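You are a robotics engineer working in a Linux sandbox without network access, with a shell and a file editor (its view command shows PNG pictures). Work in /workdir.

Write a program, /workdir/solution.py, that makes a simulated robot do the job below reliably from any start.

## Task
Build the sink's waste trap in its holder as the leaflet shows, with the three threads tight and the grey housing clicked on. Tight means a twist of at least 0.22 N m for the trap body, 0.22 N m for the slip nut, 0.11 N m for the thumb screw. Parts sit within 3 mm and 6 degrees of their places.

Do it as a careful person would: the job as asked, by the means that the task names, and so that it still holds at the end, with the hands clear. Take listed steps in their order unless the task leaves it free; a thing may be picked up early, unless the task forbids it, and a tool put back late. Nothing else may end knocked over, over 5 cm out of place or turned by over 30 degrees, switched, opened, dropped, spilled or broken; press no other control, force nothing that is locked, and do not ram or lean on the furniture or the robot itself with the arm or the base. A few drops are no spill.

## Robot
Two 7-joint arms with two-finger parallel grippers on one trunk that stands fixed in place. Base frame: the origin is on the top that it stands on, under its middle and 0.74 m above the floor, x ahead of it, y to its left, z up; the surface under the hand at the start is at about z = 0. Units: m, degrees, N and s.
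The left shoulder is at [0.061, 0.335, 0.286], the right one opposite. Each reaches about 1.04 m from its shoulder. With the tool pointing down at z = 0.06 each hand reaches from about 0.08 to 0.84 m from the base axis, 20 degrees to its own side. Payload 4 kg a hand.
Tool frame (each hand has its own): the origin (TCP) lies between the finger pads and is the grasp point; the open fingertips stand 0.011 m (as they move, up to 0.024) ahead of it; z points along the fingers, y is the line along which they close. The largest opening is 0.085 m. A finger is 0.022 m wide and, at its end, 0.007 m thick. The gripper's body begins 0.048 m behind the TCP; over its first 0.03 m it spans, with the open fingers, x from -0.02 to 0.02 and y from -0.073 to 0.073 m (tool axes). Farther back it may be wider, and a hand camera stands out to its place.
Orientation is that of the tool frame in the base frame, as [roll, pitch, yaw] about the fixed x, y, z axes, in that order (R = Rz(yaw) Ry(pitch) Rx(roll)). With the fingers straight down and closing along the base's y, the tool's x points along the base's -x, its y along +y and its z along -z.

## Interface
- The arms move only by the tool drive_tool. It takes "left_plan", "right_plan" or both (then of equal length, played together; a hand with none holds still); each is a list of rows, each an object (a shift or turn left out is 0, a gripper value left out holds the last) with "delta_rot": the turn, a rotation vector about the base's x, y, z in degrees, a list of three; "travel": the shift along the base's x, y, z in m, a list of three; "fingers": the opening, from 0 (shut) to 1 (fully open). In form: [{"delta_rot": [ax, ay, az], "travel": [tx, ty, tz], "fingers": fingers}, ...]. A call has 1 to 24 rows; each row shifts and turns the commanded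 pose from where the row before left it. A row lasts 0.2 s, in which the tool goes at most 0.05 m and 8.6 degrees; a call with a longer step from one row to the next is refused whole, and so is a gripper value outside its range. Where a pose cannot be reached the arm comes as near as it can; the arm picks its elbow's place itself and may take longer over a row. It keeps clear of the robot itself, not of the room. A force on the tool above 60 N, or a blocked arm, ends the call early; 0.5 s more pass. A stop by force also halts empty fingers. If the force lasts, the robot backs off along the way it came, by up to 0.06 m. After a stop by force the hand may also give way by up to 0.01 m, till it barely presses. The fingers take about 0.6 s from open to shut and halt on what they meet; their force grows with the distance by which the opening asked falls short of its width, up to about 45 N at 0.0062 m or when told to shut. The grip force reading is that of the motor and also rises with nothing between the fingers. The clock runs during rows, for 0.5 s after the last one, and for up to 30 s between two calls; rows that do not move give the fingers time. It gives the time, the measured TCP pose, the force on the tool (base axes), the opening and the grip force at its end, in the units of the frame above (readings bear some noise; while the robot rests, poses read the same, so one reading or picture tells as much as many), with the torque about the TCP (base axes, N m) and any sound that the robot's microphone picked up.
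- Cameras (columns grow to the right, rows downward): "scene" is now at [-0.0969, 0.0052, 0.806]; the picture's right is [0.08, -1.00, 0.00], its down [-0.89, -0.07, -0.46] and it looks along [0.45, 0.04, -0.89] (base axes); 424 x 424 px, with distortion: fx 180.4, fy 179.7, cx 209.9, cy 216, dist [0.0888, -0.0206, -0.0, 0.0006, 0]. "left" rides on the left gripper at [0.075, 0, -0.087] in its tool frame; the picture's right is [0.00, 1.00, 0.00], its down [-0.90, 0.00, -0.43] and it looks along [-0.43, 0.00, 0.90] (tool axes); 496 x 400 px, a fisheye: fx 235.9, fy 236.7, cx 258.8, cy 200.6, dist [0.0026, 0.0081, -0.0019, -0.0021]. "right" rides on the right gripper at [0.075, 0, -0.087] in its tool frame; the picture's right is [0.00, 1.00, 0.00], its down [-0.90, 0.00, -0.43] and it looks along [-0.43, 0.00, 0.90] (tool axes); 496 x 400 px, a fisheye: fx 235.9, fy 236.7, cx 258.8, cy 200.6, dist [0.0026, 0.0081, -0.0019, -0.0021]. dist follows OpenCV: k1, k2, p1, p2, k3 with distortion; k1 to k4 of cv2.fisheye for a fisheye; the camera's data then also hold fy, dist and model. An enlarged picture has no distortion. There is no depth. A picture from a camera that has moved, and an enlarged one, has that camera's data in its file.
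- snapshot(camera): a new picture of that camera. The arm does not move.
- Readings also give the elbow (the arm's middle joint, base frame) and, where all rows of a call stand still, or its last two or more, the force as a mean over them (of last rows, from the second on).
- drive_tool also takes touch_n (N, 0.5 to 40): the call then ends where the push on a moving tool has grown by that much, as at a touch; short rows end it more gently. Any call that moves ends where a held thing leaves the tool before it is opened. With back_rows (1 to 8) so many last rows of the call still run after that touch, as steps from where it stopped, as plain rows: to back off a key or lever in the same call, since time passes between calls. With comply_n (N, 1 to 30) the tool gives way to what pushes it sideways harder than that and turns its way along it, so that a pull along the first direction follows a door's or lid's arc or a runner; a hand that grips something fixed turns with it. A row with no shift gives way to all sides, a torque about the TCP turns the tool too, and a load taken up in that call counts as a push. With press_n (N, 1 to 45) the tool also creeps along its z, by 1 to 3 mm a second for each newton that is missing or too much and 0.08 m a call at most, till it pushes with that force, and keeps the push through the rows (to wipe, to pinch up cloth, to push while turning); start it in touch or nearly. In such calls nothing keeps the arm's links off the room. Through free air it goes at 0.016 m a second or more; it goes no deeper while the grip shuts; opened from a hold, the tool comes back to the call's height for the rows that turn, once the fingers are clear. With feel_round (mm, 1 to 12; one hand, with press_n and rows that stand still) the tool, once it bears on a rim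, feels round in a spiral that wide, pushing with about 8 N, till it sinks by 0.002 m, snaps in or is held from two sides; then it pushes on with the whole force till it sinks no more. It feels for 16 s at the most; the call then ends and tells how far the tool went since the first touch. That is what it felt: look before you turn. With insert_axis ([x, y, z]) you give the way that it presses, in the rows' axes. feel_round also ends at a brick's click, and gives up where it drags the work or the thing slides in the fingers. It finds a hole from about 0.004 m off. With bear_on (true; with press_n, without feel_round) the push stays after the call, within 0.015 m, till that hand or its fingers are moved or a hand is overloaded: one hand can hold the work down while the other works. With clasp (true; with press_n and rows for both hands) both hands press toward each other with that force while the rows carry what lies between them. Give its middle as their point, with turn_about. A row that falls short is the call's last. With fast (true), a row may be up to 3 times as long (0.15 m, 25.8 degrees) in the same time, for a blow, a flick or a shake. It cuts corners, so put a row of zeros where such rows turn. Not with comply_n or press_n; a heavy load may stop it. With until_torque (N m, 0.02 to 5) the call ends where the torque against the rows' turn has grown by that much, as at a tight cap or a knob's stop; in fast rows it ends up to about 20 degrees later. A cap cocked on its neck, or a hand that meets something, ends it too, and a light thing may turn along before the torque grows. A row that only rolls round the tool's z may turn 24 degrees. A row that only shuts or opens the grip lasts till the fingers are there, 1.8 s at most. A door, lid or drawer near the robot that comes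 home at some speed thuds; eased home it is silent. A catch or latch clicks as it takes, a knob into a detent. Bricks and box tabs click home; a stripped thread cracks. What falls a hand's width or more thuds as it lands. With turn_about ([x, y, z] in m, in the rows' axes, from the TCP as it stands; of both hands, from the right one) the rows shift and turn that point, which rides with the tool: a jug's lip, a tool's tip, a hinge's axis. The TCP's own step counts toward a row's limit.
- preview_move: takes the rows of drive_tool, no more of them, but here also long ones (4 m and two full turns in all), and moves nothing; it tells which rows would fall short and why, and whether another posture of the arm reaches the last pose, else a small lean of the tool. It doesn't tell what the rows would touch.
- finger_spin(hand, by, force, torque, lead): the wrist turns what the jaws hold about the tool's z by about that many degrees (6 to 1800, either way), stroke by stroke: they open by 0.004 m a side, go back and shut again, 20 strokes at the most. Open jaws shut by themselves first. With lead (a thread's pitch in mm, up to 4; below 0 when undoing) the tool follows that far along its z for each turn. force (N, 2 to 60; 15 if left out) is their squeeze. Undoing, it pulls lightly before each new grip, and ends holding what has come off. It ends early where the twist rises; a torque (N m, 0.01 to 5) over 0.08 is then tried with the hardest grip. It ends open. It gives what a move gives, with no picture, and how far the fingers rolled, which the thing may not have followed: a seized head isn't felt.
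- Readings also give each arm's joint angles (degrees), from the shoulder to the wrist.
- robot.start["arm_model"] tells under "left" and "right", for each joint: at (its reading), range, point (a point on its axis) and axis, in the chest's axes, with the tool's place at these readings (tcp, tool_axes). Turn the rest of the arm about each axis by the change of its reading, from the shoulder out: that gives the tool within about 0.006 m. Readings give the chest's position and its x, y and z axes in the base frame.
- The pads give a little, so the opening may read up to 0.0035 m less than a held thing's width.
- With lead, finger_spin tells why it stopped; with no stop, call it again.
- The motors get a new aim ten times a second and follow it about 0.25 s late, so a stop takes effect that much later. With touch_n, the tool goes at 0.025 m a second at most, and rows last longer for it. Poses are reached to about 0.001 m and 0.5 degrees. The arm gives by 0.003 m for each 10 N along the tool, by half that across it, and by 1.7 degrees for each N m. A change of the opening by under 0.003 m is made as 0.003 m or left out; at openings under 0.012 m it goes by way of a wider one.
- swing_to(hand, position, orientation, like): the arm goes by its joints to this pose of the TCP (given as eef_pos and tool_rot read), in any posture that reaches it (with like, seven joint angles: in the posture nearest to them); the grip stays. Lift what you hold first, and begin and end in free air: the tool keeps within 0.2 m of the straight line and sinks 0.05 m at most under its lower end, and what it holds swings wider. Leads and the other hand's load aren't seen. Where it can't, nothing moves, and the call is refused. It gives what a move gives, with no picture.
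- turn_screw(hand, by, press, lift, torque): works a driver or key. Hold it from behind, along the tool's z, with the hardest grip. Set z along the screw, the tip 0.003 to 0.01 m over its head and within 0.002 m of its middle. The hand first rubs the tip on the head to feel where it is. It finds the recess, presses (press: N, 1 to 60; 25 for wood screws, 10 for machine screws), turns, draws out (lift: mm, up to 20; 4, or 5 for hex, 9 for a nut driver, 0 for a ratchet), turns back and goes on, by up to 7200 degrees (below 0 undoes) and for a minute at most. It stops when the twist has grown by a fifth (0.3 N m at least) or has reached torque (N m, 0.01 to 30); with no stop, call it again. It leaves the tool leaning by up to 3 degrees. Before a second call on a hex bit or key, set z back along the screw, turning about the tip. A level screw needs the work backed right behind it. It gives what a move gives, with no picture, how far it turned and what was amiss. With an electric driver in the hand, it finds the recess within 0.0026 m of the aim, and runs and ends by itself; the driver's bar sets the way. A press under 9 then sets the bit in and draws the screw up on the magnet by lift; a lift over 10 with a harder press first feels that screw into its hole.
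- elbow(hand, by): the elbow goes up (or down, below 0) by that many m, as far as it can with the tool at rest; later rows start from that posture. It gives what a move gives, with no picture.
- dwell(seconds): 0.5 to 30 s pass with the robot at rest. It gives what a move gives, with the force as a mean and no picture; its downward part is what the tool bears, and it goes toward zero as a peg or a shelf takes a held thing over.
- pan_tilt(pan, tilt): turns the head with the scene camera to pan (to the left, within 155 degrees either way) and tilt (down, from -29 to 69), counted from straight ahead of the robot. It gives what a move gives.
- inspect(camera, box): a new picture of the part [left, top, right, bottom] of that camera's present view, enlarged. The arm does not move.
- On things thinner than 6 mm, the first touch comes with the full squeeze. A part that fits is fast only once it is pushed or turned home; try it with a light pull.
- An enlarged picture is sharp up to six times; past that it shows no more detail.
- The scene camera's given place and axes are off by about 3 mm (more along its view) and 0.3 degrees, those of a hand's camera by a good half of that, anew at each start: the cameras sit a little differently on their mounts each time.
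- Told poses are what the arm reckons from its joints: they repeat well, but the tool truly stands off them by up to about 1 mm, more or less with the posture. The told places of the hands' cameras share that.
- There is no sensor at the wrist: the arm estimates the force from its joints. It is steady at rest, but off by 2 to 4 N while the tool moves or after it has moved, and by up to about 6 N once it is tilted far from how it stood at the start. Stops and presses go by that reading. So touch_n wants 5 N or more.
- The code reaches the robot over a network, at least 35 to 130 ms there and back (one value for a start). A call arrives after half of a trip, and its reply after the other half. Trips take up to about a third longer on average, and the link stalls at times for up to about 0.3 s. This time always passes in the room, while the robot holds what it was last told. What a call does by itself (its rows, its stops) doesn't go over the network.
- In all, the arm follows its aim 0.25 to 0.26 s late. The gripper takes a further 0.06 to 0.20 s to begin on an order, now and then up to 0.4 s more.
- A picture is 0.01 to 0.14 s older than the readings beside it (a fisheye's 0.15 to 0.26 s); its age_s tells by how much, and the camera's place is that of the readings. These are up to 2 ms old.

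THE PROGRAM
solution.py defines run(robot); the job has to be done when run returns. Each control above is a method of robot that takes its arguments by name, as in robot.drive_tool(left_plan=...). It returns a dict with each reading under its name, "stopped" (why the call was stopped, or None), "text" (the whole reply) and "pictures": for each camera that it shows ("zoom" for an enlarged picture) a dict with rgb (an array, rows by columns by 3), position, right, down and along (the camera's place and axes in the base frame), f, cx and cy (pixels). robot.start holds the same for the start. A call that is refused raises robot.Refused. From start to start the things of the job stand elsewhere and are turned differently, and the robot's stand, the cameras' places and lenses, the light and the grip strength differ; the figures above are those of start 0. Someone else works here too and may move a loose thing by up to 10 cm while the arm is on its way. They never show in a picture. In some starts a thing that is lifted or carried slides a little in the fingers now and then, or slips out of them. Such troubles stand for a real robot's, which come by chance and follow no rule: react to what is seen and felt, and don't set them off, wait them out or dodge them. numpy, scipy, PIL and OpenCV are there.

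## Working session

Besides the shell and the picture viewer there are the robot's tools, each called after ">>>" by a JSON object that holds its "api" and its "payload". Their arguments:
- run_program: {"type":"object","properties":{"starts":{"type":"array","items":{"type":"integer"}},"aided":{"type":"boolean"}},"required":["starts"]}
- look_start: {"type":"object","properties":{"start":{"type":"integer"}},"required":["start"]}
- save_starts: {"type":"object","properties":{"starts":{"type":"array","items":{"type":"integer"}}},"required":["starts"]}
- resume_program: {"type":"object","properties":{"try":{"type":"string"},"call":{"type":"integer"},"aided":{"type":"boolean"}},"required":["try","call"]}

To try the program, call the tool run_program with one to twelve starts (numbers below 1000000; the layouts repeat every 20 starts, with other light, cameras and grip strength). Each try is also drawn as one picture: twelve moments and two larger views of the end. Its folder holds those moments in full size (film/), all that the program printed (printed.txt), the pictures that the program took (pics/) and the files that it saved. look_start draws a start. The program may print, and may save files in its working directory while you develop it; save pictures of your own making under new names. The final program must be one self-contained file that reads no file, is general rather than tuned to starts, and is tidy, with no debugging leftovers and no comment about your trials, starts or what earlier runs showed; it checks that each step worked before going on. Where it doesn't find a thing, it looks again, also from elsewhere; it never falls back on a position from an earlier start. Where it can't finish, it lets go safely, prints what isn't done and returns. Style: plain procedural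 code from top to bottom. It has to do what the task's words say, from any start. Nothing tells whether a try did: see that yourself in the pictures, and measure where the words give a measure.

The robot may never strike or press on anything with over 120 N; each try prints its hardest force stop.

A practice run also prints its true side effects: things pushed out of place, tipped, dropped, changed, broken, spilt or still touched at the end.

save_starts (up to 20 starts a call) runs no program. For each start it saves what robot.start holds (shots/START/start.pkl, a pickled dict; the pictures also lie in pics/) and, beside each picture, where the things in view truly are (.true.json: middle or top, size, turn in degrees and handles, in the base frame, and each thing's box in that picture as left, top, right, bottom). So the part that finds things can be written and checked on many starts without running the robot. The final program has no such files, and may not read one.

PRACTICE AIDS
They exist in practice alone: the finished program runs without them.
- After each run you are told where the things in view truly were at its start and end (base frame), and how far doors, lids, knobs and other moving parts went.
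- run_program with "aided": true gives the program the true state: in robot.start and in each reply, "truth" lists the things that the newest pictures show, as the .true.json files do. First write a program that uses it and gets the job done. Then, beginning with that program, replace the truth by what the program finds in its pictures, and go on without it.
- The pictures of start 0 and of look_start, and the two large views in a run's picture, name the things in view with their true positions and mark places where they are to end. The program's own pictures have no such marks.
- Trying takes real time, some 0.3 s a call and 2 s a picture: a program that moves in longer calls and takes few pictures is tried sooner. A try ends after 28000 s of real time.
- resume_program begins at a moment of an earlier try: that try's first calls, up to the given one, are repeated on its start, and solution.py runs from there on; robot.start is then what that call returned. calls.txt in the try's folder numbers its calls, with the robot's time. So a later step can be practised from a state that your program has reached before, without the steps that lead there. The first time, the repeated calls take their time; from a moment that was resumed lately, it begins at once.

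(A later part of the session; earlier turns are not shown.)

```bash
cd /workdir/dev; cat p6.py
```

```text
# ---------------------------------------------------------------- looking closely

# The share of a thing's edges that a close-up must show for it to count as seen.
LEAST_FIT = {'holder': 0.6, 'block': 0.4, 'cup': 0.5, 'seal': 0.62, 'tube': 0.52, 'body': 0.42, 'pipe': 0.56,
             'washer': 0.65, 'nut': 0.5, 'housing': 0.6, 'gasket': 0.62, 'strainer': 0.68, 'screw': 0.48}
CLOSE_HEIGHTS = (0.24, 0.3, 0.38, 0.45)


def good_fit(name, quality):
    return quality > LEAST_FIT[name] - 0.015 * job['setbacks']


def close_up(hand, *things, margin=8 * MM):
    """An enlarged picture of these (name, pose) things from a hand camera."""
    balls = np.vstack([part_balls(name, pose) for name, pose in things])
    view = enlarge(hand, (balls[:, None, :3] + around(0, 5 * MM + margin)).reshape(-1, 3))
    view['tones'] = tones(cv2.GaussianBlur(view['rgb'], (0, 0), 1.0)) - job['lens'][hand]['table']
    view['boxes'] = finger_boxes(hand)
    return view


def neighbours(name, pose):
    """The other things that may hide some of a part."""
    held = [(grip['name'], tool_of(hand) @ grip['held']) for hand, grip in job['load'].items()]
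    return [(n, p) for n, p in [*job['poses'].items(), *held]
            if n not in (name, 'holder') and norm((middle_of(n, p) - middle_of(name, pose))[:2]) < 0.09]


def best_fit(views, name, starts, shifts, freedoms, others=(), possible=lambda pose: True):
    """Searches from these poses over these shifts and refines; gives the share that matched and the pose."""
    def refined(start, slack):
        quality, pose = refine(views, name, start, freedoms(name, start), others, slack)
        return quality if possible(pose) and has_colour(views[0], name, pose, others) else 0.0, pose

    rough = sorted((best_shift(views, name, start, shifts, others) for start in starts), key=first)
    best = max((refined(pose, slack) for _, pose in rough[-4 - len(starts) // 5:] for slack in (1.5, 0.6)), key=first)
    for change in np.vstack([step * np.array(freedoms(name, best[1])) for step in (2, -2)]):
        best = max(best, refined(nudged(best[1], change, middle_of(name, best[1])), 0.8), key=first)
    return best


def all_freedoms(name, pose):
    return slides(X, Y, Z) + tilts(*pose[:3, :2 + (name in YAWS)].T)


def buried(name, pose, others):
    """Whether a part in this pose would lie in the table or in other things."""
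    points = rim_points(name, pose)
    return points[:, 2].min() < -2.5 * MM or within_things(points, others).mean() > 0.2


def has_colour(view, name, pose, others=()):
    """Whether a ring shows its colour at this pose; the other parts shine too much for such a test."""
    if name not in RINGS:
        return True
    points = apply(pose, skin_points(view, name, pose))
    points = points[unhidden(points, view['pose'][:3, 3], others, view['boxes'])]
    return len(points) > 3 and sample(likeness(view, COLOURS[name]), project(view, points)).mean() > 0.08


def stands_out(view, name, pose):
    """Whether a part shows its colour within its outline and not around it."""
    mask, here = likeness(view, COLOURS[name]), np.zeros((1, 3))
    return colour_match(view, name, pose, here)[0] - share_around(view, mask, name, pose, here)[0] > 0.42


def marks_match(view, name, pose):
    """How plainly the view shows the marks of a lying tube's upper end."""
    points, ways = map(np.vstack, zip(*[line_points(a, b, MM) for a, b in END_MARKS[name]]))
    products = gradients(view, 0.3 * pixels_per_mm(view, pose[:3, 3]))
    strength = np.array([edge_strength(products, *edge_normals(view, pose, points + slip * MM * Z, ways))
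                         for slip in np.arange(-2, 2.1, 0.5)])
    return (strength / (strength + 5)).mean(1).max()


def right_way_round(view, name, pose):
    if name not in END_MARKS or attitude_of(pose) != 90:
        return pose
    twin = nudged(pose, np.r_[0, 0, 0, 180 * Z], middle_of(name, pose))
    return max(pose, twin, key=lambda option: marks_match(view, name, option))


def accept(view, name, quality, pose, expected):
    """Takes a fit as the thing's place if it is good enough; if not, the place where it was expected is in doubt."""
    if name == 'screw' and stands_out(view, name, pose):
        # The screw mirrors the table, so its edges may be faint.
        quality += 0.15
    if not good_fit(name, quality):
        job['doubts'].append((name, expected))
        raise Setback(f'the {name} is not where it was seen')
    job['poses'][name] = pose
    job['unproven'].discard(name)
    return pose


def look_at(hand, name):
    """Measures a loose thing from near by; if it is not where it was, its place is forgotten."""
    pose = job['poses'].pop(name)
    middle = job['last_seen'][name] = middle_of(name, pose)
    spins = (-20, -10, 0, 10, 20) if name in YAWS or attitude_of(pose) == 90 else (0,)
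    starts = [nudged(pose, np.r_[0, 0, 0, spin * Z], middle) for spin in spins]
    view = close_up(hand, (name, pose), margin=0.016)
    fit = best_fit([view], name, starts, lattice(X, Y, 0.014, 1.4 * MM), resting_freedoms, neighbours(name, pose))
    return accept(view, name, *fit, middle)


def fallen_fit(views, name, spot, floors, others):
    """The pose of a part that rests on one of these floors near a spot, or leans on something there."""
    def fit(starts, shifts):
        return best_fit(views, name, starts, shifts, all_freedoms, others, lambda pose: not buried(name, pose, others))

    best = fit([shifted(attitude, [*spot[:2], floor]) for attitude in attitudes(name) for floor in floors],
               lattice(X, Y, 0.026, 1.4 * MM))
    for _ in range(3):
        if name in job['handled'] and best[0] < LEAST_FIT[name] + 0.15:
            changes = job['chance'].normal([0, 0, 3 * MM, 0, 0, 0], [0, 0, 6 * MM, 9, 9, 9], (30, 6))
            starts = [nudged(best[1], change, middle_of(name, best[1])) for change in changes]
            best = max(best, fit(starts, lattice(X, Y, 8 * MM, MM)), key=first)
    return best


def study(name, floors=(0,)):
    """Looks from two sides at a thing that was only seen from afar, to tell whether it is that and how it lies."""
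    pose, views = job['poses'][name], []
    middle = middle_of(name, pose)
    with suppress(Setback):
        for back in (0, 0.08):
            hand = look_from_above(middle, np.array(CLOSE_HEIGHTS) + floors[0], back)
            views += [close_up(hand, (name, pose), margin=0.028)] if hand else []
    del job['poses'][name]
    if views:
        quality, pose = fallen_fit(views, name, middle, floors, neighbours(name, pose))
        with suppress(Setback):
            accept(views[0], name, quality, right_way_round(views[0], name, pose), middle)


def follow_up(name, view):
    """Studies what a top view shows of a lost thing: the find in it, or else its best faint likenesses."""
    lost = name in job['last_seen'] or name in job['handled']
    if lost and name in job['poses']:
        study(name)
    if lost and view and name in missing():
        for score, _, pose in sorted(sightings(view, name, anywhere=True), key=first, reverse=True)[:2]:
            if score > 0.3 and name in missing():
                job['poses'][name] = pose
                study(name)


def search(name):
    """Looks for a thing where it was last seen, with the head, among what was taken for others, then elsewhere."""
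    if name in job['last_seen']:
        follow_up(name, look_down(job['last_seen'][name]))
    if name in missing():
        follow_up(name, survey())
    for spot in LOOKOUTS[:2]:
        if name in missing():
            follow_up(name, look_down(spot))
    for suspect in sorted(job['unproven'] - {'holder', *RINGS}):
        if name in missing() and name not in RINGS and suspect in job['poses']:
            place = middle_of(suspect, job['poses'][suspect])
            study(suspect)
            if suspect in missing():
                follow_up(name, look_down(place))
    for spot in LOOKOUTS[2:]:
        if name in missing():
            follow_up(name, look_down(spot))


def look_where_left(name):
    """Looks whether a lost part is on the trap or in the block, if it was last seen there."""
    place = job['last_seen'][name]
    if name in STEPS and near_axis(place, 0.06):
        with suppress(Setback):
            look_in_trap(stand_over_trap(name), name)
        if name in missing() or name in RINGS and not put_in(name):
            meets = step_of(name)['meets']
            job['poses'][name] = on_axis(meets)
            study(name, meets - np.array([0, 0.01, 0.02]))
    elif name == 'screw' and 'block' in job['poses'] and norm((place - job['poses']['block'][:3, 3])[:2]) < 0.04:
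        hand = look_from_above(place, CLOSE_HEIGHTS)
        if hand:
            job['poses'][name] = frame(job['poses']['block'][:3, 3] + SCREW_IN_BLOCK * Z)
            look_at(hand, name)


def locate(name):
    if name in missing() and name in job['last_seen']:
        with suppress(Setback):
            look_where_left(name)
    if name in missing():
        search(name)
    if name in missing():
        job['doubts'].clear()
        job['handled'].add(name)
        raise Setback(f'the {name} is nowhere to be seen')


def fit_held(view, grip):
    """Measures how a part sits in the fingers, where it may have slid or turned."""
    name, tool = grip['name'], tool_of(grip['hand'])
    pose, (x, y, z) = tool @ grip['held'], tool[:3, :3].T
    freedoms = all_freedoms(name, pose)
    shifts, turns = lattice(x, z, 0.014, 1.2 * MM), [tip * y for tip in (0, -7, 7, -15, 15, -25, 25)]
    if name in RINGS:
        shifts = lattice(x, y, 3 * MM, 0.75 * MM)
        turns = [droop * x + tip * y for droop in range(-32, 33, 8) for tip in (-10, 0, 10)]
    elif name == 'screw' and angle_between(pose[:3, 3] - view['pose'][:3, 3], -pose[:3, 2]) < 20:
        # Seen end-on, the small head tells neither its tilt nor its distance.
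        freedoms, shifts, turns = slides(X, Y), lattice(X, Y, 8 * MM, 1.2 * MM), turns[:1]
    pads = apply(tool, (tip_reach(grip['width']) - (2 if name in RINGS else 8) * MM) * Z)
    starts = [nudged(pose, np.r_[0, 0, 0, twist], pads) for twist in turns]
    near = max((refine([view], name, pose, freedoms, (), slack) for slack in (1.5, 0.6)), key=first)
    far = best_fit([view], name, starts, shifts, lambda *_: freedoms)
    quality, pose = far if far[0] > near[0] + 0.03 else near
    if not good_fit(name, quality):
        raise Setback(f'the {name} cannot be made out in the fingers')
    grip['held'] = inverse(tool) @ pose
    return pose


def solve_mount(seen):
    """The camera's offset on its mount and the holder's place that agree best with these views of it."""
    rows, values = [np.eye(8)[:6] / np.array([2.5 * MM] * 3 + [0.005] * 3)[:, None]], [np.zeros(6)]
    for told, point in seen:
        axes, ray = told[:3, :3], unit(told[:3, :3] @ point)
        weight = (np.eye(3) - 0.75 * np.outer(ray, ray)) / (0.2 * MM)
        rows.append(weight @ np.c_[axes, axes @ np.cross(np.eye(3), point).T, -X, -Y])
        values.append(weight @ (height_of('holder') * Z - apply(told, point)))
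    best = np.linalg.lstsq(np.vstack(rows), np.concatenate(values), rcond=None)[0]
    return frame(best[:3], turn(np.degrees(best[3:6]))), best[6:]


def calibrate(hand):
    """Finds how a hand's camera really sits, by looking at the holder from several sides."""
    holder, seen = job['poses']['holder'], []
    for yaw, height in ((-120, 0.17), (-120, 0.08), (0, 0.08), (0, 0.17), (120, 0.17), (120, 0.08)):
        tools = [frame(holder[:3, 3] + (height + lift) * Z, downward(yaw + spin))
                 for lift in (0, 0.04) for spin in (0, 30, -30)]
        if visit([hand], tools):
            view = close_up(hand, ('holder', frame(holder[:3, 3])), margin=0)
            starts = [holder @ frame(axes=about_z(spin)) for spin in (-6, 0, 6)]
            quality, pose = best_fit([view], 'holder', starts, lattice(X, Y, 0.014, 1.4 * MM),
                                     lambda *_: slides(X, Y, Z) + tilts(Z), neighbours('holder', holder))
            if good_fit('holder', quality):
                seen.append((view['told'], apply(inverse(view['pose']) @ pose, height_of('holder') * Z)))
                holder = frame(pose[:3, 3] * [1, 1, 0], pose[:3, :3])
    if len(seen) < 3:
        raise Setback('the holder cannot be made out from near by')
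    job['mount'][hand], place = solve_mount(seen)
    return frame([*place, 0], holder[:3, :3])


def get_bearings():
    """Finds everything, then measures the holder with both hands and corrects the head's view by it."""
    locate('holder')
    for spot in LOOKOUTS[:2]:
        if missing():
            look_down(spot)
    holders = [calibrate(hand) for hand in HANDS]
    shift = np.mean(holders, 0)[:3, 3] - job['poses']['holder'][:3, 3]
    eye = job['overview']['pose']
    for name, pose in job['poses'].items():
        if judged(job['overview'], name, pose)[0] > 0.56:
            job['poses'][name] = shifted(pose, shift)
    job['poses']['holder'] = frame(np.mean(holders, 0)[:3, 3], about_z(wrap(heading(holders[0][:3, 0]), 60)))
    job['mount']['scene'] = frame(shift @ job['head_axes'])
    job['overview'].update(pose=shifted(eye, shift), table=job['overview']['table'] + shift)
    job['clutter'] = job['bystanders'] = clutter_in(job['overview'])


# ---------------------------------------------------------------- taking and putting down

def creep(hand, pose, touch=8, step=5 * MM):
    """Goes slowly to a pose; gives how far short of it a touch stopped the hand."""
    stopped = move(hand, pose, step, touch_n=touch)
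    if hand in job['load'] and not holding(hand):
        raise Setback(f"the {job['load'][hand]['name']} has slipped out")
    return norm(pose[:3, 3] - tool_of(hand)[:3, 3]) if stopped else 0.0


def holding(hand):
    width = job['load'][hand]['width']
    return max(width - 5 * MM, 3 * MM) < width_of(hand) < width + 6 * MM


def reach_in(hand, tool):
    """Brings open fingers down around a part."""
    if creep(hand, backed(tool, 5 * MM), touch=10):
        raise Setback('something is in the way of the fingers')
    settle(hand, backed(tool, 4 * MM), 0.5 * MM)
    if creep(hand, tool, touch=7, step=2 * MM) > 2.5 * MM:
        raise Setback('something is under the fingertips')


def squeeze(grip):
    set_fingers(grip['hand'], max(grip['width'] - 0.01, 0))


def prepare_fingers(hand, width):
    """Sets the empty fingers, after rising clear of whatever lies between or beside them."""
    if gap_to_posts(placed(tool_of(hand), gripper_balls(width)), obstacles()) < 5 * MM:
        creep(hand, backed(tool_of(hand), 0.06), touch=15)
    set_fingers(hand, width)


def approach(grip):
    """Takes the open hand to a part, measures the part, and gives the tool's pose for the grip."""
    hand, name = grip['hand'], grip['name']
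    planned = job['poses'][name] @ inverse(grip['held'])
    prepare_fingers(hand, opening_for(grip['width']))
    travel(hand, grip['joints'], backed(planned))
    pose = look_in_trap(hand, name) if in_trap(name) and job['poses'][name][2, 2] > 0.99 else look_at(hand, name)
    if attitude_of(pose) == 90:
        return pose @ inverse(grip['held'])
    options = [tool for tool, _ in grips_on(name, pose, heading(-planned[2, [2, 0]]))]
    return min(options, key=lambda tool: norm(tool[:3, :3] - planned[:3, :3]))


def pick_up(grip):
    hand, name = grip['hand'], grip['name']
    tool = approach(grip)
    job['handled'].add(name)
    reach_in(hand, tool)
    squeeze(grip)
    tool, pose = tool_of(hand), job['poses'].pop(name)
    if name in RINGS:
        # The pinch levels the ring and draws it up against the outer finger.
        middle = apply(tool, tip_reach(grip['width']) * Z + (width_of(hand) / 2 - radius_of(name) - 0.3 * MM) * Y)
        pose = frame([*middle[:2], max(wall_point(name, pose, tool[:3, :3])[2], middle[2] - 2 * MM)])
    job['load'][hand] = dict(grip, held=inverse(tool) @ pose)
    if not holding(hand):
        raise Setback(f'the fingers did not get hold of the {name}')
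    lift_clear(hand)
    if not holding(hand):
        raise Setback(f'the {name} has slipped out')


def lift_clear(hand):
    """Lifts a held part out of whatever it may be in, and goes on along the way that the hand came."""
    grip = job['load'][hand]
    balls = part_balls(grip['name'], tool_of(hand) @ grip['held'])
    posts = obstacles()[len(fixed_posts()):]
    below = np.hypot(*(posts[:, :2] - balls[:, :2].mean(0)).T) < posts[:, 2] + 0.005
    rise = max(posts[below, 4].max(initial=0) + 6 * MM - (balls[:, 2] - balls[:, 3]).min(), 0)
    away = backed(tool_of(hand), max(0.02, 0.06 - rise))
    if move(hand, shifted(tool_of(hand), rise * Z), 0.008) or move(hand, shifted(away, rise * Z), 0.012, rest=2):
        raise Setback(f"the {grip['name']} could not be lifted")


def let_go(hand, rise=APPROACH):
    """Opens the fingers and backs off; the part is taken to stay where it was held."""
    grip = job['load'].pop(hand)
    pose = job['poses'][grip['name']] = tool_of(hand) @ grip['held']
    job['last_seen'][grip['name']] = pose[:3, 3]
    set_fingers(hand, opening_for(grip['width']))
    move(hand, backed(tool_of(hand), rise), 0.012, rest=3)


def stood_upright(pose, place):
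    return frame(place, aligning(pose[:3, 2], Z) @ pose[:3, :3])


def laid_down(name, pose, axis, middle):
    return on_table(name, aligning(pose[:3, 2], axis) @ pose[:3, :3], middle * [1, 1, 0])


def put_down(hand):
    """Puts a held part on a free spot of the table, or the screw in its block."""
    grip = job['load'][hand]
    name = grip['name']
    if name == 'screw':
        locate('block')
    room, target, joints = plan_put_down(grip, tool_of(hand)[:3, 3] * [1, 1, 0])
    if room < 1.5 * MM:
        raise Setback(f'there is no room to put the {name} down')
    in_block = name == 'screw' and attitude_of(target) == 0
    travel(hand, joints, shifted(target, (0.05 if in_block else 0.04) * Z) @ inverse(grip['held']))
    if in_block:
        target = frame(look_at(hand, 'block')[:3, 3] + SCREW_IN_BLOCK * Z, target[:3, :3])
    pose = fit_held(close_up(hand, (name, tool_of(hand) @ grip['held']), margin=0.014), grip)
    if attitude_of(target) == 0:
        target = stood_upright(pose, target[:3, 3])
    else:
        target = laid_down(name, pose, target[:3, 2], middle_of(name, target))
    tool = target @ inverse(grip['held'])
    settle(hand, shifted(tool, (0.02 if in_block else 0.012) * Z), step=0.008)
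    short = creep(hand, shifted(tool, -3 * MM * Z), touch=6, step=2 * MM)
    if in_block and short > 8 * MM:
        feel_for_hole(hand)
        short = creep(hand, shifted(tool_of(hand), (tool[2, 3] - tool_of(hand)[2, 3] - 3 * MM) * Z), 6, 2 * MM)
    if short > 8 * MM:
        raise Setback(f'something is in the way under the {name}')
    let_go(hand)
    pose = job['poses'][name]
    if attitude_of(target) == 0:
        job['poses'][name] = stood_upright(pose, [*pose[:2, 3], target[2, 3]])
    else:
        axis = -Z if attitude_of(target) == 180 else pose[:3, 2] * [1, 1, 0]
        job['poses'][name] = laid_down(name, pose, axis, middle_of(name, pose))
    if attitude_of(target) == 90:
        study(name)
    else:
        look_at(hand, name)


def feel_for_hole(hand):
    drive(hand, [{}] * 3, press_n=8, feel_round=4, insert_axis=[0, 0, -1])


def regrip(name):
    """Takes a part and puts it down in a better way; if it is boxed in, a neighbour is moved instead."""
    place = job['poses'][name][:3, 3]
    loose = [n for n in ORDER if n in job['poses'] and n not in RINGS and not in_trap(n)]
    for candidate in sorted({name, *loose}, key=lambda n: norm(job['poses'][n][:3, 3] - place)):
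        grip = plan_regrip(candidate, obstacles(candidate)) if norm(job['poses'][candidate][:3, 3] - place) < 0.15 else None
        if grip:
            pick_up(grip)
            return put_down(grip['hand'])
    job['doubts'].append((name, middle_of(name, job['poses'].pop(name))))
    raise Setback(f'no hand can get at the {name}')


def fetch(name):
    """Gets a part into a hand, upright and held from above; gives the grip."""
    for _ in range(5):
        for hand, grip in list(job['load'].items()):
            if grip['name'] == name and lean_of(grip['held']) < 28:
                return grip
            put_down(hand)
        locate(name)
        grips = direct_grips(name, job['poses'][name], obstacles(name, *(job['built'] if in_trap(name) else ())))
        if grips:
            pick_up(grips[0])
        else:
            regrip(name)
    raise Setback(f'the {name} could not be taken from above')


def withdraw():
    """After a setback, takes the hands out of the work; a part that is still held stays in its hand."""
    for hand in sorted(HANDS, key=lambda h: h == job['steadying']):
        tool = tool_of(hand)
        try:
            if hand in job['load'] and not holding(hand):
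                grip = job['load'].pop(hand)
                job['last_seen'][grip['name']] = (tool @ grip['held'])[:3, 3]
            if hand in job['load']:
                if gap_to_posts(placed(tool, tool_balls(hand)), obstacles()) < 0.01 or tool[2, 3] < 0.1:
                    lift_clear(hand)
            elif hand == job['steadying']:
                release_housing()
            elif tool[2, 3] < 0.3:
                set_fingers(hand, min(width_of(hand) + 0.008 * (job['now'][hand + '_gripper_force'] > 5), 0.085))
                creep(hand, backed(tool, 0.06), touch=15)
        except Setback as trouble:
            print(f'While backing off: {trouble}.')
```

```bash
cd /workdir/dev; cat p7.py; cat log.py
```

```text
# ---------------------------------------------------------------- building

# Heights of each part's lower end above the table, in mm: where it first meets the trap, where it
# may be let go, the highest at which it counts as put in, and its seat; then the part that guides it.
STEPS = {'cup': (23, 18, 14, 12, 'holder'), 'seal': (74, 74.5, 68, 57.3, 'cup'),
         'tube': (74, 41, 39.5, 37, 'cup'), 'body': (74, 69.5, 69.5, 61, 'cup'),
         'pipe': (143, 101, 99.5, 97, 'body'), 'washer': (193, 193.5, 185, 143, 'pipe'),
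         'nut': (193, 150, 149.5, 129, 'pipe'), 'housing': (193, 179, 178.5, 175, 'pipe'),
         'gasket': (221, 221.5, 220.5, 217.4, 'housing'), 'strainer': (222, 219, 215, 213, 'housing'),
         'screw': (216, 209, 208, 200, 'strainer')}
# Pitch in mm, and the twist to tighten to in N m: about twice the least that counts as tight.
THREADS = {'body': (2, 0.45), 'nut': (2, 0.42), 'screw': (1, 0.2)}
# The height of the dip tube's lower end when it hangs in the cup the wrong way up.
LUGS_UPSIDE_DOWN = 0.055
ATTEMPTS = 8


def step_of(name):
    *heights, guide = STEPS[name]
    return dict(zip(('meets', 'release', 'put', 'seat'), np.array(heights) * MM), guide=guide)


def on_axis(height, axes=np.eye(3)):
    return frame(job['poses']['holder'][:3, 3] + height * Z, axes)


def near_axis(place, within):
    return 'holder' in job['poses'] and norm((place - job['poses']['holder'][:3, 3])[:2]) < within


def in_trap(name):
    return name in STEPS and name in job['poses'] and near_axis(job['poses'][name][:3, 3], 0.012)


def put_in(name):
    pose = job['poses'].get(name)
    return in_trap(name) and high_side(name, pose) < step_of(name)['put'] and (name in RINGS or pose[2, 2] > 0.99)


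def poses_in_trap(name):
    """The poses that a part may have on the trap; a ring may also hang by one side."""
    step = step_of(name)
    centre = job['poses'][step['guide']][:3, 3] * [1, 1, 0]
    heights = np.arange(step['seat'] - 2 * MM, step['meets'] + 6 * MM, 3 * MM)
    if name == 'body':
        return [frame(centre + z * Z, about_z(yaw)) for z in heights[::2] for yaw in range(0, 360, 15)]
    hanging = [turn(about_z(yaw)[:, 1], 17) for yaw in range(0, 360, 30)] * (name in RINGS)
    sag = radius_of(name) * np.sin(np.radians(17))
    return ([frame(centre + z * Z) for z in heights]
            + [frame(centre + (step['meets'] - sag) * Z - 2 * MM * axes[:, 2] * [1, 1, 0], axes) for axes in hanging])


def look_in_trap(hand, name):
    """Measures a part on the trap, at whatever height it sits; if it is not there, its place is forgotten."""
    def possible(pose):
        offset = pose[:3, 3] - seat[:3, 3]
        centred = norm(offset[:2]) < 3.5 * MM + 0.25 * radius_of(name) * norm(pose[:2, 2])
        return centred and offset[2] > -2.5 * MM and not (name in RINGS and buried(name, pose, others))

    white_on_white = job['poses'].pop(name, None) is not None and name in ('body', 'nut')
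    starts, others = poses_in_trap(name), [(n, job['poses'][n]) for n in job['built']]
    seat = frame([*job['poses'][step_of(name)['guide']][:2, 3], step_of(name)['seat']])
    job['last_seen'][name] = seat[:3, 3]
    view = close_up(hand, *[(name, start) for start in starts[::3] + starts[-1:]], margin=5 * MM)
    starts = [start for start in starts if has_colour(view, name, start, others)] or [seat]
    shifts = np.vstack([lattice(X, Y, 2.3 * MM, 0.75 * MM) + z * MM * Z for z in (-1, 0, 1)])
    freedoms = slides(X, Y, Z) + (tilts(X, Y) if name in RINGS else tilts(Z) if name == 'body' else [])
    quality, pose = best_fit([view], name, starts, shifts, lambda *_: freedoms, others, possible)
    if not good_fit(name, quality + 0.22 * white_on_white):
        raise Setback(f'the {name} is not to be seen on the trap')
    job['poses'][name] = pose
    return pose


def stand_over_trap(name):
    """Takes an empty hand to where it can see this part on the trap."""
    top = step_of(name)['meets'] + height_of(name)
    tools = [on_axis(top + lift, downward(yaw)) for lift in (0.06, 0.1) for yaw in range(0, 360, 45)]
    hand = visit(sorted(HANDS, key=lambda h: norm((tool_of(h) - tools[0])[:3, 3])), tools)
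    if not hand:
        raise Setback('no hand can get over the trap')
    return hand


def line_up(grip):
    """Brings a held part to just above the trap, by a picture that shows both."""
    hand, name = grip['hand'], grip['name']
    meets, put = step_of(name)['meets'], step_of(name)['put']
    guide = step_of(name)['guide']
    top = max(job['poses'][n][2, 3] + height_of(n) for n in ['holder', *job['built']])
    if name == 'body':
        yaws = heading(job['poses']['holder'][:3, 0]) - 71.5 + np.array([0, *np.outer(range(30, 180, 30), (1, -1)).ravel()])
    else:
        yaws = heading((tool_of(hand) @ grip['held'])[:3, 0]) + wrap(np.arange(0, 360, 30))
    low = meets if name in RINGS else put
    rise = top + 0.025 - low
    room, target, joints = put_down_option(grip, [on_axis(low, about_z(yaw)) for yaw in yaws],
                                           obstacles('holder', *job['built']), rise, 0.012)
    if room < 1.5 * MM:
        raise Setback('there is no room for the hand at the trap')
    travel(hand, joints, shifted(target, rise * Z) @ inverse(grip['held']))
    pose = fit_held(close_up(hand, (name, tool_of(hand) @ grip['held']), margin=0.014), grip)
    place = job['poses'][guide][:2, 3]
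    for gap in (0.012, 0.012, 0.012):
        tool = stood_upright(pose, [*place, meets + gap]) @ inverse(grip['held'])
        if creep(hand, shifted(tool, (tool_of(hand)[2, 3] - tool[2, 3]) * Z)) or creep(hand, tool):
            raise Setback(f'the {name} touched something on its way in')
        drive(hand, [{}] * 3)
        view = close_up(hand, (name, tool_of(hand) @ grip['held']), (guide, job['poses'][guide]), margin=3 * MM)
        before = grip['held']
        pose = fit_held(view, grip)
        others = [(name, pose), *[(n, job['poses'][n]) for n in job['built'] if n != guide]]
        quality, seen = refine([view], guide, job['poses'][guide], slides(X, Y), others, 1.5)
        if quality > 0.35 and near_axis(seen[:3, 3], 4 * MM):
            place = seen[:2, 3]
        if norm((before - grip['held'])[:3] * [0.03, 0.03, 0.03, 1]) < 2 * MM:
            break
    settle(hand, stood_upright(pose, [*place, meets + 4 * MM]) @ inverse(grip['held']), step=0.004)


def height_held(grip):
    return (tool_of(grip['hand']) @ grip['held'])[2, 3]


def lower(grip, height):
    """Lowers a held part straight down until it touches or is at this height."""
    hand = grip['hand']
    creep(hand, shifted(tool_of(hand), (height - height_held(grip)) * Z), touch=6, step=2 * MM)
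    return height_held(grip)


def find_hexagon(grip):
    """Turns the cup on the holder's rim under a light push until its foot drops in."""
    hand = grip['hand']
    way = -np.sign(joints_of(hand)[6]) * -SIDE[hand] or 1
    for _ in range(10):
        if height_held(grip) < step_of('cup')['meets'] - 2.2 * MM:
            return
        foot = (tool_of(hand) @ grip['held'])[:3, 3] - tool_of(hand)[:3, 3]
        drive(hand, [{'delta_rot': [0, 0, 1.4 * way]}] * 5, press_n=7, insert_axis=[0, 0, -1], turn_about=foot.tolist())


def set_in(grip):
    """Puts a held part on the trap, as far as it goes by itself, and lets go of it."""
    hand, name, step = grip['hand'], grip['name'], step_of(grip['name'])
    line_up(grip)
    if name in RINGS:
        tips = placed(tool_of(hand), gripper_balls(grip['width']))
        fall = min((tips[:, 2] - tips[:, 3]).min() - step['release'], height_held(grip) - step['meets'] + 2 * MM)
        creep(hand, shifted(tool_of(hand), -fall * Z), touch=6, step=MM)
    elif lower(grip, step['seat'] - 2 * MM) > step['release']:
        if name == 'tube' and abs(height_held(grip) - LUGS_UPSIDE_DOWN) < 3 * MM:
            grip['held'] = grip['held'] @ frame(height_of(name) * Z, about_y(180))
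            raise Setback('the tube is upside down')
        if name == 'cup':
            find_hexagon(grip)
        else:
            feel_for_hole(hand)
        if lower(grip, step['seat'] - 2 * MM) > step['release']:
            raise Setback(f'the {name} does not go in')
    let_go(hand, 0.05)
    look_in_trap(hand, name)


def grip_in_trap(name, hands=HANDS):
    """Brings open fingers around a part on the trap, from straight above; gives the grip."""
    posts = obstacles(name, 'holder', *job['built'])
    grips = grip_options(name, job['poses'][name], (0,), posts, hands)
    if not grips:
        raise Setback(f'no hand can get at the {name} on the trap')
    near = [grip for grip in grips if norm(tool_of(grip['hand'])[:3, 3] - job['poses'][name][:3, 3]) < 0.25]
    grip = max(near or grips, key=lambda g: min(g['room'], 0.012) - 3e-5 * abs(g['joints'][6]))
    reach_in(grip['hand'], approach(grip))
    return grip


def hold_housing():
    """One hand takes the housing from the side, so that it does not turn with the screw."""
    options = []
    balls, posts = gripper_balls(0.068), obstacles(*ORDER[ORDER.index('pipe'):])
    for hand in HANDS:
        for yaw in range(0, 360, 10):
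            tool = pinch(job['poses']['housing'][:3, 3] + 5 * MM * Z, 0.04, downward(yaw, 89))
            outside = shifted(tool, -0.08 * tool[:3, 2])
            room, joints = posture(hand, [outside, tool], balls, posts)
            options.append((room - 0.005 * abs(tool[0, 2]), hand, joints, outside, tool))
    room, hand, joints, outside, tool = max(options, key=first)
    if room < 0:
        raise Setback('no hand can hold the housing')
    prepare_fingers(hand, 0.068)
    travel(hand, joints, outside)
    job['steadying'] = hand
    pose = job['poses']['housing']
    view = close_up(hand, ('housing', pose))
    quality, seen = refine([view], 'housing', pose, slides(X, Y), neighbours('housing', pose), 1.5)
    tool = shifted(tool, (seen - pose)[:3, 3] * (quality > 0.35))
    if creep(hand, tool, touch=10) > 3 * MM:
        raise Setback('something is in the way beside the housing')
    settle(hand, tool)
    set_fingers(hand, 0.03)
    if abs(width_of(hand) - 0.039) > 4 * MM:
        raise Setback('the fingers did not get hold of the housing')


def release_housing():
    hand = job['steadying']
    set_fingers(hand, 0.068)
    tool = tool_of(hand)
    inside = 0.08 + (tool[:3, 3] - job['poses']['housing'][:3, 3]) @ tool[:3, 2]
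    move(hand, shifted(tool, -max(inside, 0) * tool[:3, 2]), 0.012)
    job['steadying'] = None


def tighten(name):
    """Spins a threaded part down until the twist says that it is tight, and checks its height."""
    pitch, torque = THREADS[name]
    if name == 'screw':
        hold_housing()
    grip = grip_in_trap(name, [hand for hand in HANDS if hand != job['steadying']])
    hand, centre, tight = grip['hand'], tool_of(grip['hand'])[:2, 3], 0
    set_fingers(hand, grip['width'] - 5 * MM)
    if abs(width_of(hand) - grip['width']) > 3.5 * MM:
        del job['poses'][name]
        raise Setback(f'the fingers did not get hold of the {name}')
    lowest = tool_of(hand)[2, 3] - job['poses'][name][2, 3] + step_of(name)['seat']
    for _ in range(9):
        reply = act('finger_spin', hand=hand, by=720, force=20, torque=torque, lead=pitch)
        tool = tool_of(hand)
        if reply['stopped'] and 'torque asked' not in reply['stopped']:
            raise Setback(f"the {name} could not be turned: {reply['stopped']}")
        tight = tight + 1 if reply['stopped'] else 0
        if tight == 2:
            break
        settle(hand, frame([*centre, max(tool[2, 3], lowest)], aligning(tool[:3, 2], -Z) @ tool[:3, :3]))
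    set_fingers(hand, opening_for(grip['width']))
    move(hand, backed(tool_of(hand), 0.06), 0.012, rest=3)
    height = look_in_trap(hand, name)[2, 3]
    if job['steadying']:
        park(hand)
        release_housing()
    if tight < 2 or height > step_of(name)['seat'] + 2.5 * MM:
        raise Setback(f'the {name} is not tight yet')


def click_housing():
    """Pushes the housing down on the pipe with the shut fingers on its hub, until it is heard to click."""
    hand, heard = stand_over_trap('housing'), None
    hub = apply(look_in_trap(hand, 'housing'), SOLIDS['housing'][1]['corners'][:, 1].max() * Z)
    tool = frame(hub + tip_reach(0) * Z, tool_of(hand)[:3, :3])
    set_fingers(hand, 0)
    settle(hand, shifted(tool, 0.025 * Z), MM)
    if creep(hand, shifted(tool, -3 * MM * Z), touch=6, step=2 * MM) > 7 * MM:
        raise Setback('something is in the way over the housing')
    for push in (15, 22, 30, 38):
        heard = heard or drive(hand, [{}] * 6, press_n=push, insert_axis=[0, 0, -1]).get('heard')
    move(hand, shifted(tool, 0.07 * Z), 0.012)
    set_fingers(hand, 0.07)
    height = look_in_trap(hand, 'housing')[2, 3]
    job['pushes'] += 1
    if height > step_of('housing')['seat'] + 2 * MM or not (heard or job['pushes'] > 1):
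        raise Setback('the housing has not clicked on')


def clear_site(names):
    """Moves the loose parts that the growing trap would shut in."""
    for name in names:
        if name in job['poses'] and not job['load'] and name not in job['cleared'] and shut_in(name):
            regrip(name)
        job['cleared'].add(name)


def install(name):
    if name in ('cup', 'body'):
        clear_site(['body'] if name == 'cup' else ORDER[ORDER.index('pipe'):])
    if job['setbacks'] and name not in THREADS and in_trap(name):
        job['last_seen'][name] = job['poses'].pop(name)[:3, 3]
    locate(name)
    if not put_in(name):
        set_in(fetch(name))
    if not put_in(name):
        raise Setback(f'the {name} sits too high')
    if name in THREADS:
        tighten(name)
    elif name == 'housing':
        click_housing()
    if name in RINGS:
        job['poses'][name] = frame([*job['poses'][step_of(name)['guide']][:2, 3], step_of(name)['seat']])
    job['built'].append(name)


def persist(step, *arguments):
    """Does a step, and after each setback backs off and tries again."""
    for attempt in range(ATTEMPTS):
        job['setbacks'] = attempt
        try:
            step(*arguments)
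            return True
        except Setback as trouble:
            print(f'Setback: {trouble}.')
            withdraw()
    return False


def begin(robot):
    job.update(robot=robot, now=robot.start, mount={camera: np.eye(4) for camera in (*HANDS, 'scene')}, lens={},
               poses={}, clutter=np.zeros((0, 5)), bystanders=np.zeros((0, 5)), rail=np.zeros((0, 5)), load={}, steadying=None, built=[],
               handled=set(), unproven=set(), cleared=set(), doubts=[], last_seen={}, pushes=0,
               setbacks=0, chance=np.random.default_rng(0))
    for hand in HANDS:
        lens = job['lens'][hand] = view_of(robot.start['pictures'][hand], hand)
        lens['on_tool'] = inverse(tool_of(hand)) @ lens['told']
        tone = tones(lens['rgb']).reshape(-1, 3)
        lens['table'] = np.median(tone[(tone[:, 1] > 0.03) & (tone[:, 2] > 0.12)], 0)


def clear_the_view():
    """Draws both hands back from over the work and swings them aside."""
    rows = [{'travel': [-0.03, 0, 0.03]}] * 3
    act('drive_tool', left_plan=rows, right_plan=rows)
    for hand in HANDS:
        swing_along(hand, PARKED)


def leave_off():
    """Puts down what is still held and takes the hands aside."""
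    for hand in list(job['load']):
        put_down(hand)
    for hand in HANDS:
        park(hand)


def set_down_here():
    """Lowers what is still held until it bears on something, and lets go of it there."""
    for hand in list(job['load']):
        tool = tool_of(hand)
        creep(hand, shifted(tool, -tool[2, 3] * Z), touch=6)
        let_go(hand)


def run(robot):
    begin(robot)
    if persist(clear_the_view) and persist(get_bearings):
        for name in ORDER:
            if not persist(install, name):
                break
    if not persist(leave_off):
        persist(set_down_here)
    left = [name for name in ORDER if name not in job['built']]
    print('Not done: ' + ', '.join(left) + '.' if left else 'The trap is built, tight and clicked on.')


# ======== development logging
import pickle, time, os, traceback
np.set_printoptions(precision=4, suppress=True, linewidth=200)
TN = {'cup':'trap cup','seal':'cup seal','tube':'dip tube','pipe':'inlet pipe','washer':'pipe washer','gasket':'waste gasket','strainer':'waste strainer','body':'trap body','nut':'slip nut','housing':'waste housing','screw':'thumb screw','block':'screw block'}
L = {'n': 0, 'truth': {}, 'file': None, 'depth': 0, 'cpu': time.process_time(), 'k': 0}
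def log(*a):
    if L['file'] is None: L['file'] = open('log.txt', 'w')
    print(f"{L['n']:4d} {job['now'].get('t', 0):7.1f} " + '  ' * L['depth'] + ' '.join(str(x) for x in a), file=L['file'], flush=True)
def mm(v): return '[' + ' '.join(f'{x * 1000:.1f}' for x in v) + ']'
def ps(p): return f"{mm(p[:3, 3])} tilt {angle_between(p[:3, 2], Z):.1f} yaw {heading(p[:3, 0]):.0f}"
def tr(name, pose=None):
    t = L['truth'].get(TN.get(name))
    if not t or t[0] < L['n']: return ''
    t = t[1]
    d = '' if pose is None else ' err ' + mm(middle_of(name, pose) - t['centre'])
    return f"| TRUE {mm(t['centre'])} tilt {t['tilt']} yaw {t['yaw']} z {mm(t['foot_top_z'])}{d}"
_act = act
def act(name, **arguments):
    cpu = time.process_time() - L['cpu']
    try: r = _act(name, **arguments)
    except Setback as e:
        log('REFUSED', name, e); raise
    L['n'] += 1; L['cpu'] = time.process_time()
    for t in r.get('truth') or []: L['truth'][t['name']] = (L['n'], t)
    hand = arguments.get('hand') or ('left' if 'left_plan' in arguments else 'right' if 'right_plan' in arguments else None)
    opts = {k: (np.round(v, 3).tolist() if isinstance(v, list) else v) for k, v in arguments.items() if k not in ('left_plan', 'right_plan', 'hand', 'position', 'orientation', 'like')}
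    rows = arguments.get('left_plan') or arguments.get('right_plan')
    s = f". {name[:6]} {(hand or '-')[0]} " + (f"{len(rows)}r " if rows else '') + (f"f={rows[0]['fingers'] * 85:.1f} " if rows and 'fingers' in rows[0] else '') + (str(opts) if opts else '')
    if hand: s += f" -> {mm(r[hand + '_eef_pos'])} F{np.round(r[hand + '_wrist_force'], 1)} w{r[hand + '_gripper_width'] * 1000:.1f} j7 {r[hand + '_joint angles'][6]:.0f}"
    if r.get('stopped'): s += f" STOP {r['stopped']}"
    if r.get('heard'): s += f" HEARD {r['heard']}"
    extra = [l for l in r.get('text', '').split('\n') if l and not l.startswith(('t:', 'left', 'right', 'chest', 'head', 'stopped', 'heard'))]
    if name in ('finger_spin',) or 'feel_round' in arguments or 'until_torque' in arguments: s += f" M{r[hand + '_moment']} {extra}"
    if cpu > 1.5: s += f' cpu {cpu:.1f}'
    log(s)
    return r
def picture(tag, view, items):
    L['k'] += 1
    name = f"v{L['n']:04d}_{tag}"
    im = np.ascontiguousarray(view['rgb'][:, :, ::-1]).astype(np.uint8)
    meta = {k: x for k, x in view.items() if isinstance(k, str) and k not in ('rgb', 'tones', *SHADES)}
    meta.update(png=cv2.imencode('.png', im)[1], items=items, table=job['lens'][view['camera']]['table'], tool=tool_of(view['camera']), width=width_of(view['camera']), truth={k: t for k, (n, t) in L['truth'].items() if n == L['n']}, poses=dict(job['poses']), built=list(job['built']))
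    pickle.dump(meta, open(name + '.pkl', 'wb'))
    for n, pose, others in items:
        p, w = visible_edges(view, n, pose, others, 2.5 * MM)
        for u in project(view, apply(pose, p)): cv2.circle(im, tuple(int(round(x * 8)) for x in u), 7, (0, 255, 0), -1, cv2.LINE_AA, 3)
    cv2.putText(im, name, (4, 16), 0, 0.55, (0, 0, 255), 2)
    cv2.imwrite(name + '.jpg', im)
_best_fit = best_fit
def best_fit(views, name, starts, shifts, freedoms, others=(), possible=lambda p: True):
    q, pose = _best_fit(views, name, starts, shifts, freedoms, others, possible)
    if not L.get('held'):
        log(f'fit{len(views)} {name} q={q:.2f}', ps(pose), tr(name, pose))
        for k, view in enumerate(views): picture(name + ['', '_b'][k], view, [(name, pose, others)])
    return q, pose
_has_colour = has_colour
def has_colour(view, name, pose, others=()):
    if name not in RINGS: return True
    points = apply(pose, skin_points(view, name, pose))
    points = points[unhidden(points, view['pose'][:3, 3], others, view['boxes'])]
    L.setdefault('col', []).append(round(float(sample(likeness(view, COLOURS[name]), project(view, points)).mean()), 2) if len(points) > 3 else -1)
    return _has_colour(view, name, pose, others)
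_fit_held = fit_held
def fit_held(view, grip):
    before = tool_of(grip['hand']) @ grip['held']
    pose = before
    try:
        L['held'] = True; pose = _fit_held(view, grip)
        q = refine([view], grip['name'], pose, slides(Z), (), 0.5)[0]
        log(f"held {grip['name']} q={q:.2f}", ps(pose), 'moved', mm(pose[:3, 3] - before[:3, 3]), tr(grip['name'], pose))
        return pose
    finally:
        L['held'] = False; picture('held_' + grip['name'], view, [(grip['name'], pose, ())])
def traced(fn, show=lambda *a: '', result=lambda r: ''):
    def wrapper(*a, **k):
        log(f'> {fn.__name__}', show(*a))
        L['depth'] += 1; L['col'] = []
        try: r = fn(*a, **k)
        except Setback as e:
            log(f'!! {fn.__name__}: {e}', L['col'][:30] or ''); raise
        finally: L['depth'] -= 1
        if result(r): log(f'< {fn.__name__}', result(r), ('colour ' + str(L['col'][:30])) if L['col'] and fn.__name__.startswith('look') else '')
        return r
    return wrapper
def gs(g): return f"{g['name']} {g['hand']} lean {lean_of(g['held']):.0f} w {g['width'] * 1000:.1f} room {g['room'] * 1000:.1f}"
def strs(*a): return ' '.join(gs(x) if isinstance(x, dict) and 'held' in x else x if isinstance(x, str) else '' for x in a)
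for _n in 'study search survey look_where_left look_down get_bearings pick_up put_down regrip withdraw line_up find_hexagon set_in settle_ring grip_in_trap hold_housing release_housing tighten click_housing leave_off let_go stand_over_trap'.split():
    if _n in globals(): globals()[_n] = traced(globals()[_n], strs)
look_at = traced(look_at, strs, ps); look_in_trap = traced(look_in_trap, strs, ps)
calibrate = traced(calibrate, strs, lambda r: ps(r) + ' mounts ' + ' '.join(mm(job['mount'][h][:3, 3]) + str(Rotation.from_matrix(job['mount'][h][:3, :3]).as_rotvec(degrees=True).round(2)) for h in HANDS))
lower = traced(lower, strs, lambda r: f'{r * 1000:.1f}')
_travel = travel
def travel(hand, joints, pose=None):
    grip = job['load'].get(hand); salt, *drops = open('/workdir/dev/inject.txt').read().split()
    if grip and grip['name'] in drops and grip['name'] not in job.setdefault('dropped', set()):
        rng = np.random.default_rng([int(salt), ORDER.index(grip['name']), int(1e3 * job['poses']['holder'][0, 3]), int(1e3 * (1 + job['poses']['holder'][1, 3]))])
        share, early = rng.uniform(0.05, 0.95), rng.random() < 0.4
        if early or near_axis(forward(hand, joints)[2][:3, 3], 0.05):
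            job['dropped'].add(grip['name']); park(other(hand))
            way = [joints_of(hand), *find_way(hand, joints, tool_balls(hand), obstacles())]
            ends = np.cumsum([np.abs(b - a).max() + 1 for a, b in zip(way, way[1:])]); k = int(np.searchsorted(ends, share * ends[-1]))
            for stop in way[1:k + 1]: swing_along(hand, stop)
            swing_along(hand, way[k + 1] + (way[k] - way[k + 1]) * (ends[k] - share * ends[-1]) / (ends[k] - (ends[k - 1] if k else 0)))
            log('DROP', grip['name'], ps(tool_of(hand) @ grip['held']))
            v = rng.normal(0, 0.008, 3) * [1, 1, 0]
            drive(hand, [{'fingers': min(1, (grip['width'] + 0.014) / 0.085), 'travel': v.tolist()}] + [{'travel': v.tolist()}] + [{}] * 3); squeeze(grip)
            raise Setback('injected drop')
    return _travel(hand, joints, pose)
_identify = identify
def identify(view):
    before = set(job['poses']); _identify(view)
    for n in job['poses']:
        if n not in before: log('found', n, ps(job['poses'][n]))
    log('missing', missing())
_install = traced(install, strs)
def slim(v): return {k: x for k, x in v.items() if isinstance(k, str)} if isinstance(v, dict) else v
def install(name):
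    state = {k: v for k, v in job.items() if k not in ('robot', 'now', 'overview')}
    state['now'] = {k: v for k, v in job['now'].items() if k != 'pictures'}
    if L.get('ov') is not job['overview']:
        L['ov'] = job['overview']; L['ovf'] = os.path.abspath(f"overview_{L['n']}.pkl")
        pickle.dump({k: (x.astype(np.float16) if getattr(x, 'ndim', 0) > 1 and x.size > 1000 and x.dtype.kind == 'f' and k != 'table' else x) for k, x in slim(job['overview']).items() if k not in SHADES and k != 'table'} | {'corner': job['overview']['table'][0, 0]}, open(L['ovf'], 'wb'))
    pickle.dump((L['n'], name, state, os.path.basename(L['ovf'])), open(f"job_{L['n']:04d}_{name}.pkl", 'wb'))
    return _install(name)
def restore(path):
    n, name, state, ovf = pickle.load(open(path, 'rb'))
    job.update(setbacks=0, chance=np.random.default_rng(0), bystanders=state['clutter'], unproven=set()); job.update(state); L['n'] = n
    ov = pickle.load(open(os.path.join(os.path.dirname(path), ovf), 'rb'))
    ov = {k: (x.astype(np.float32) if getattr(x, 'dtype', None) == np.float16 else x) for k, x in ov.items()}
    h, w = ov['shown'].shape; c = ov.pop('corner')
    ov['table'] = np.dstack([*np.meshgrid(c[0] - CELL * np.arange(h), c[1] - CELL * np.arange(w), indexing='ij'), np.zeros((h, w))])
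    job['overview'] = dict(ov, boxes=())
    return name
_run = run
def run(robot):
    t0 = time.time()
    try:
        if robot.start['t'] > 0:
            job['robot'] = robot
            import glob
            folder = open('/workdir/dev/resume.txt').read().strip()
            files = [f for pattern in folder.split() for f in sorted(glob.glob(pattern + '/job_*.pkl'))]
            def off(f):
                now = pickle.load(open(f, 'rb'))[2]['now']
                return 0.01 * abs(now['t'] - robot.start['t']) + sum(norm(np.subtract(now[h + '_eef_pos'], robot.start[h + '_eef_pos'])) for h in HANDS)
            f = min(files, key=off)
            begun = restore(f); job['now'] = {**job['now'], **robot.start}; log('resumed', f)
            for name in ORDER[ORDER.index(begun):]:
                if not persist(install, name): break
            persist(leave_off); print('built', job['built'])
        else: _run(robot)
    except Exception:
        log(traceback.format_exc()); print(traceback.format_exc()[-600:])
    log('end; real', round(time.time() - t0), 'cpu', round(time.process_time()))
```

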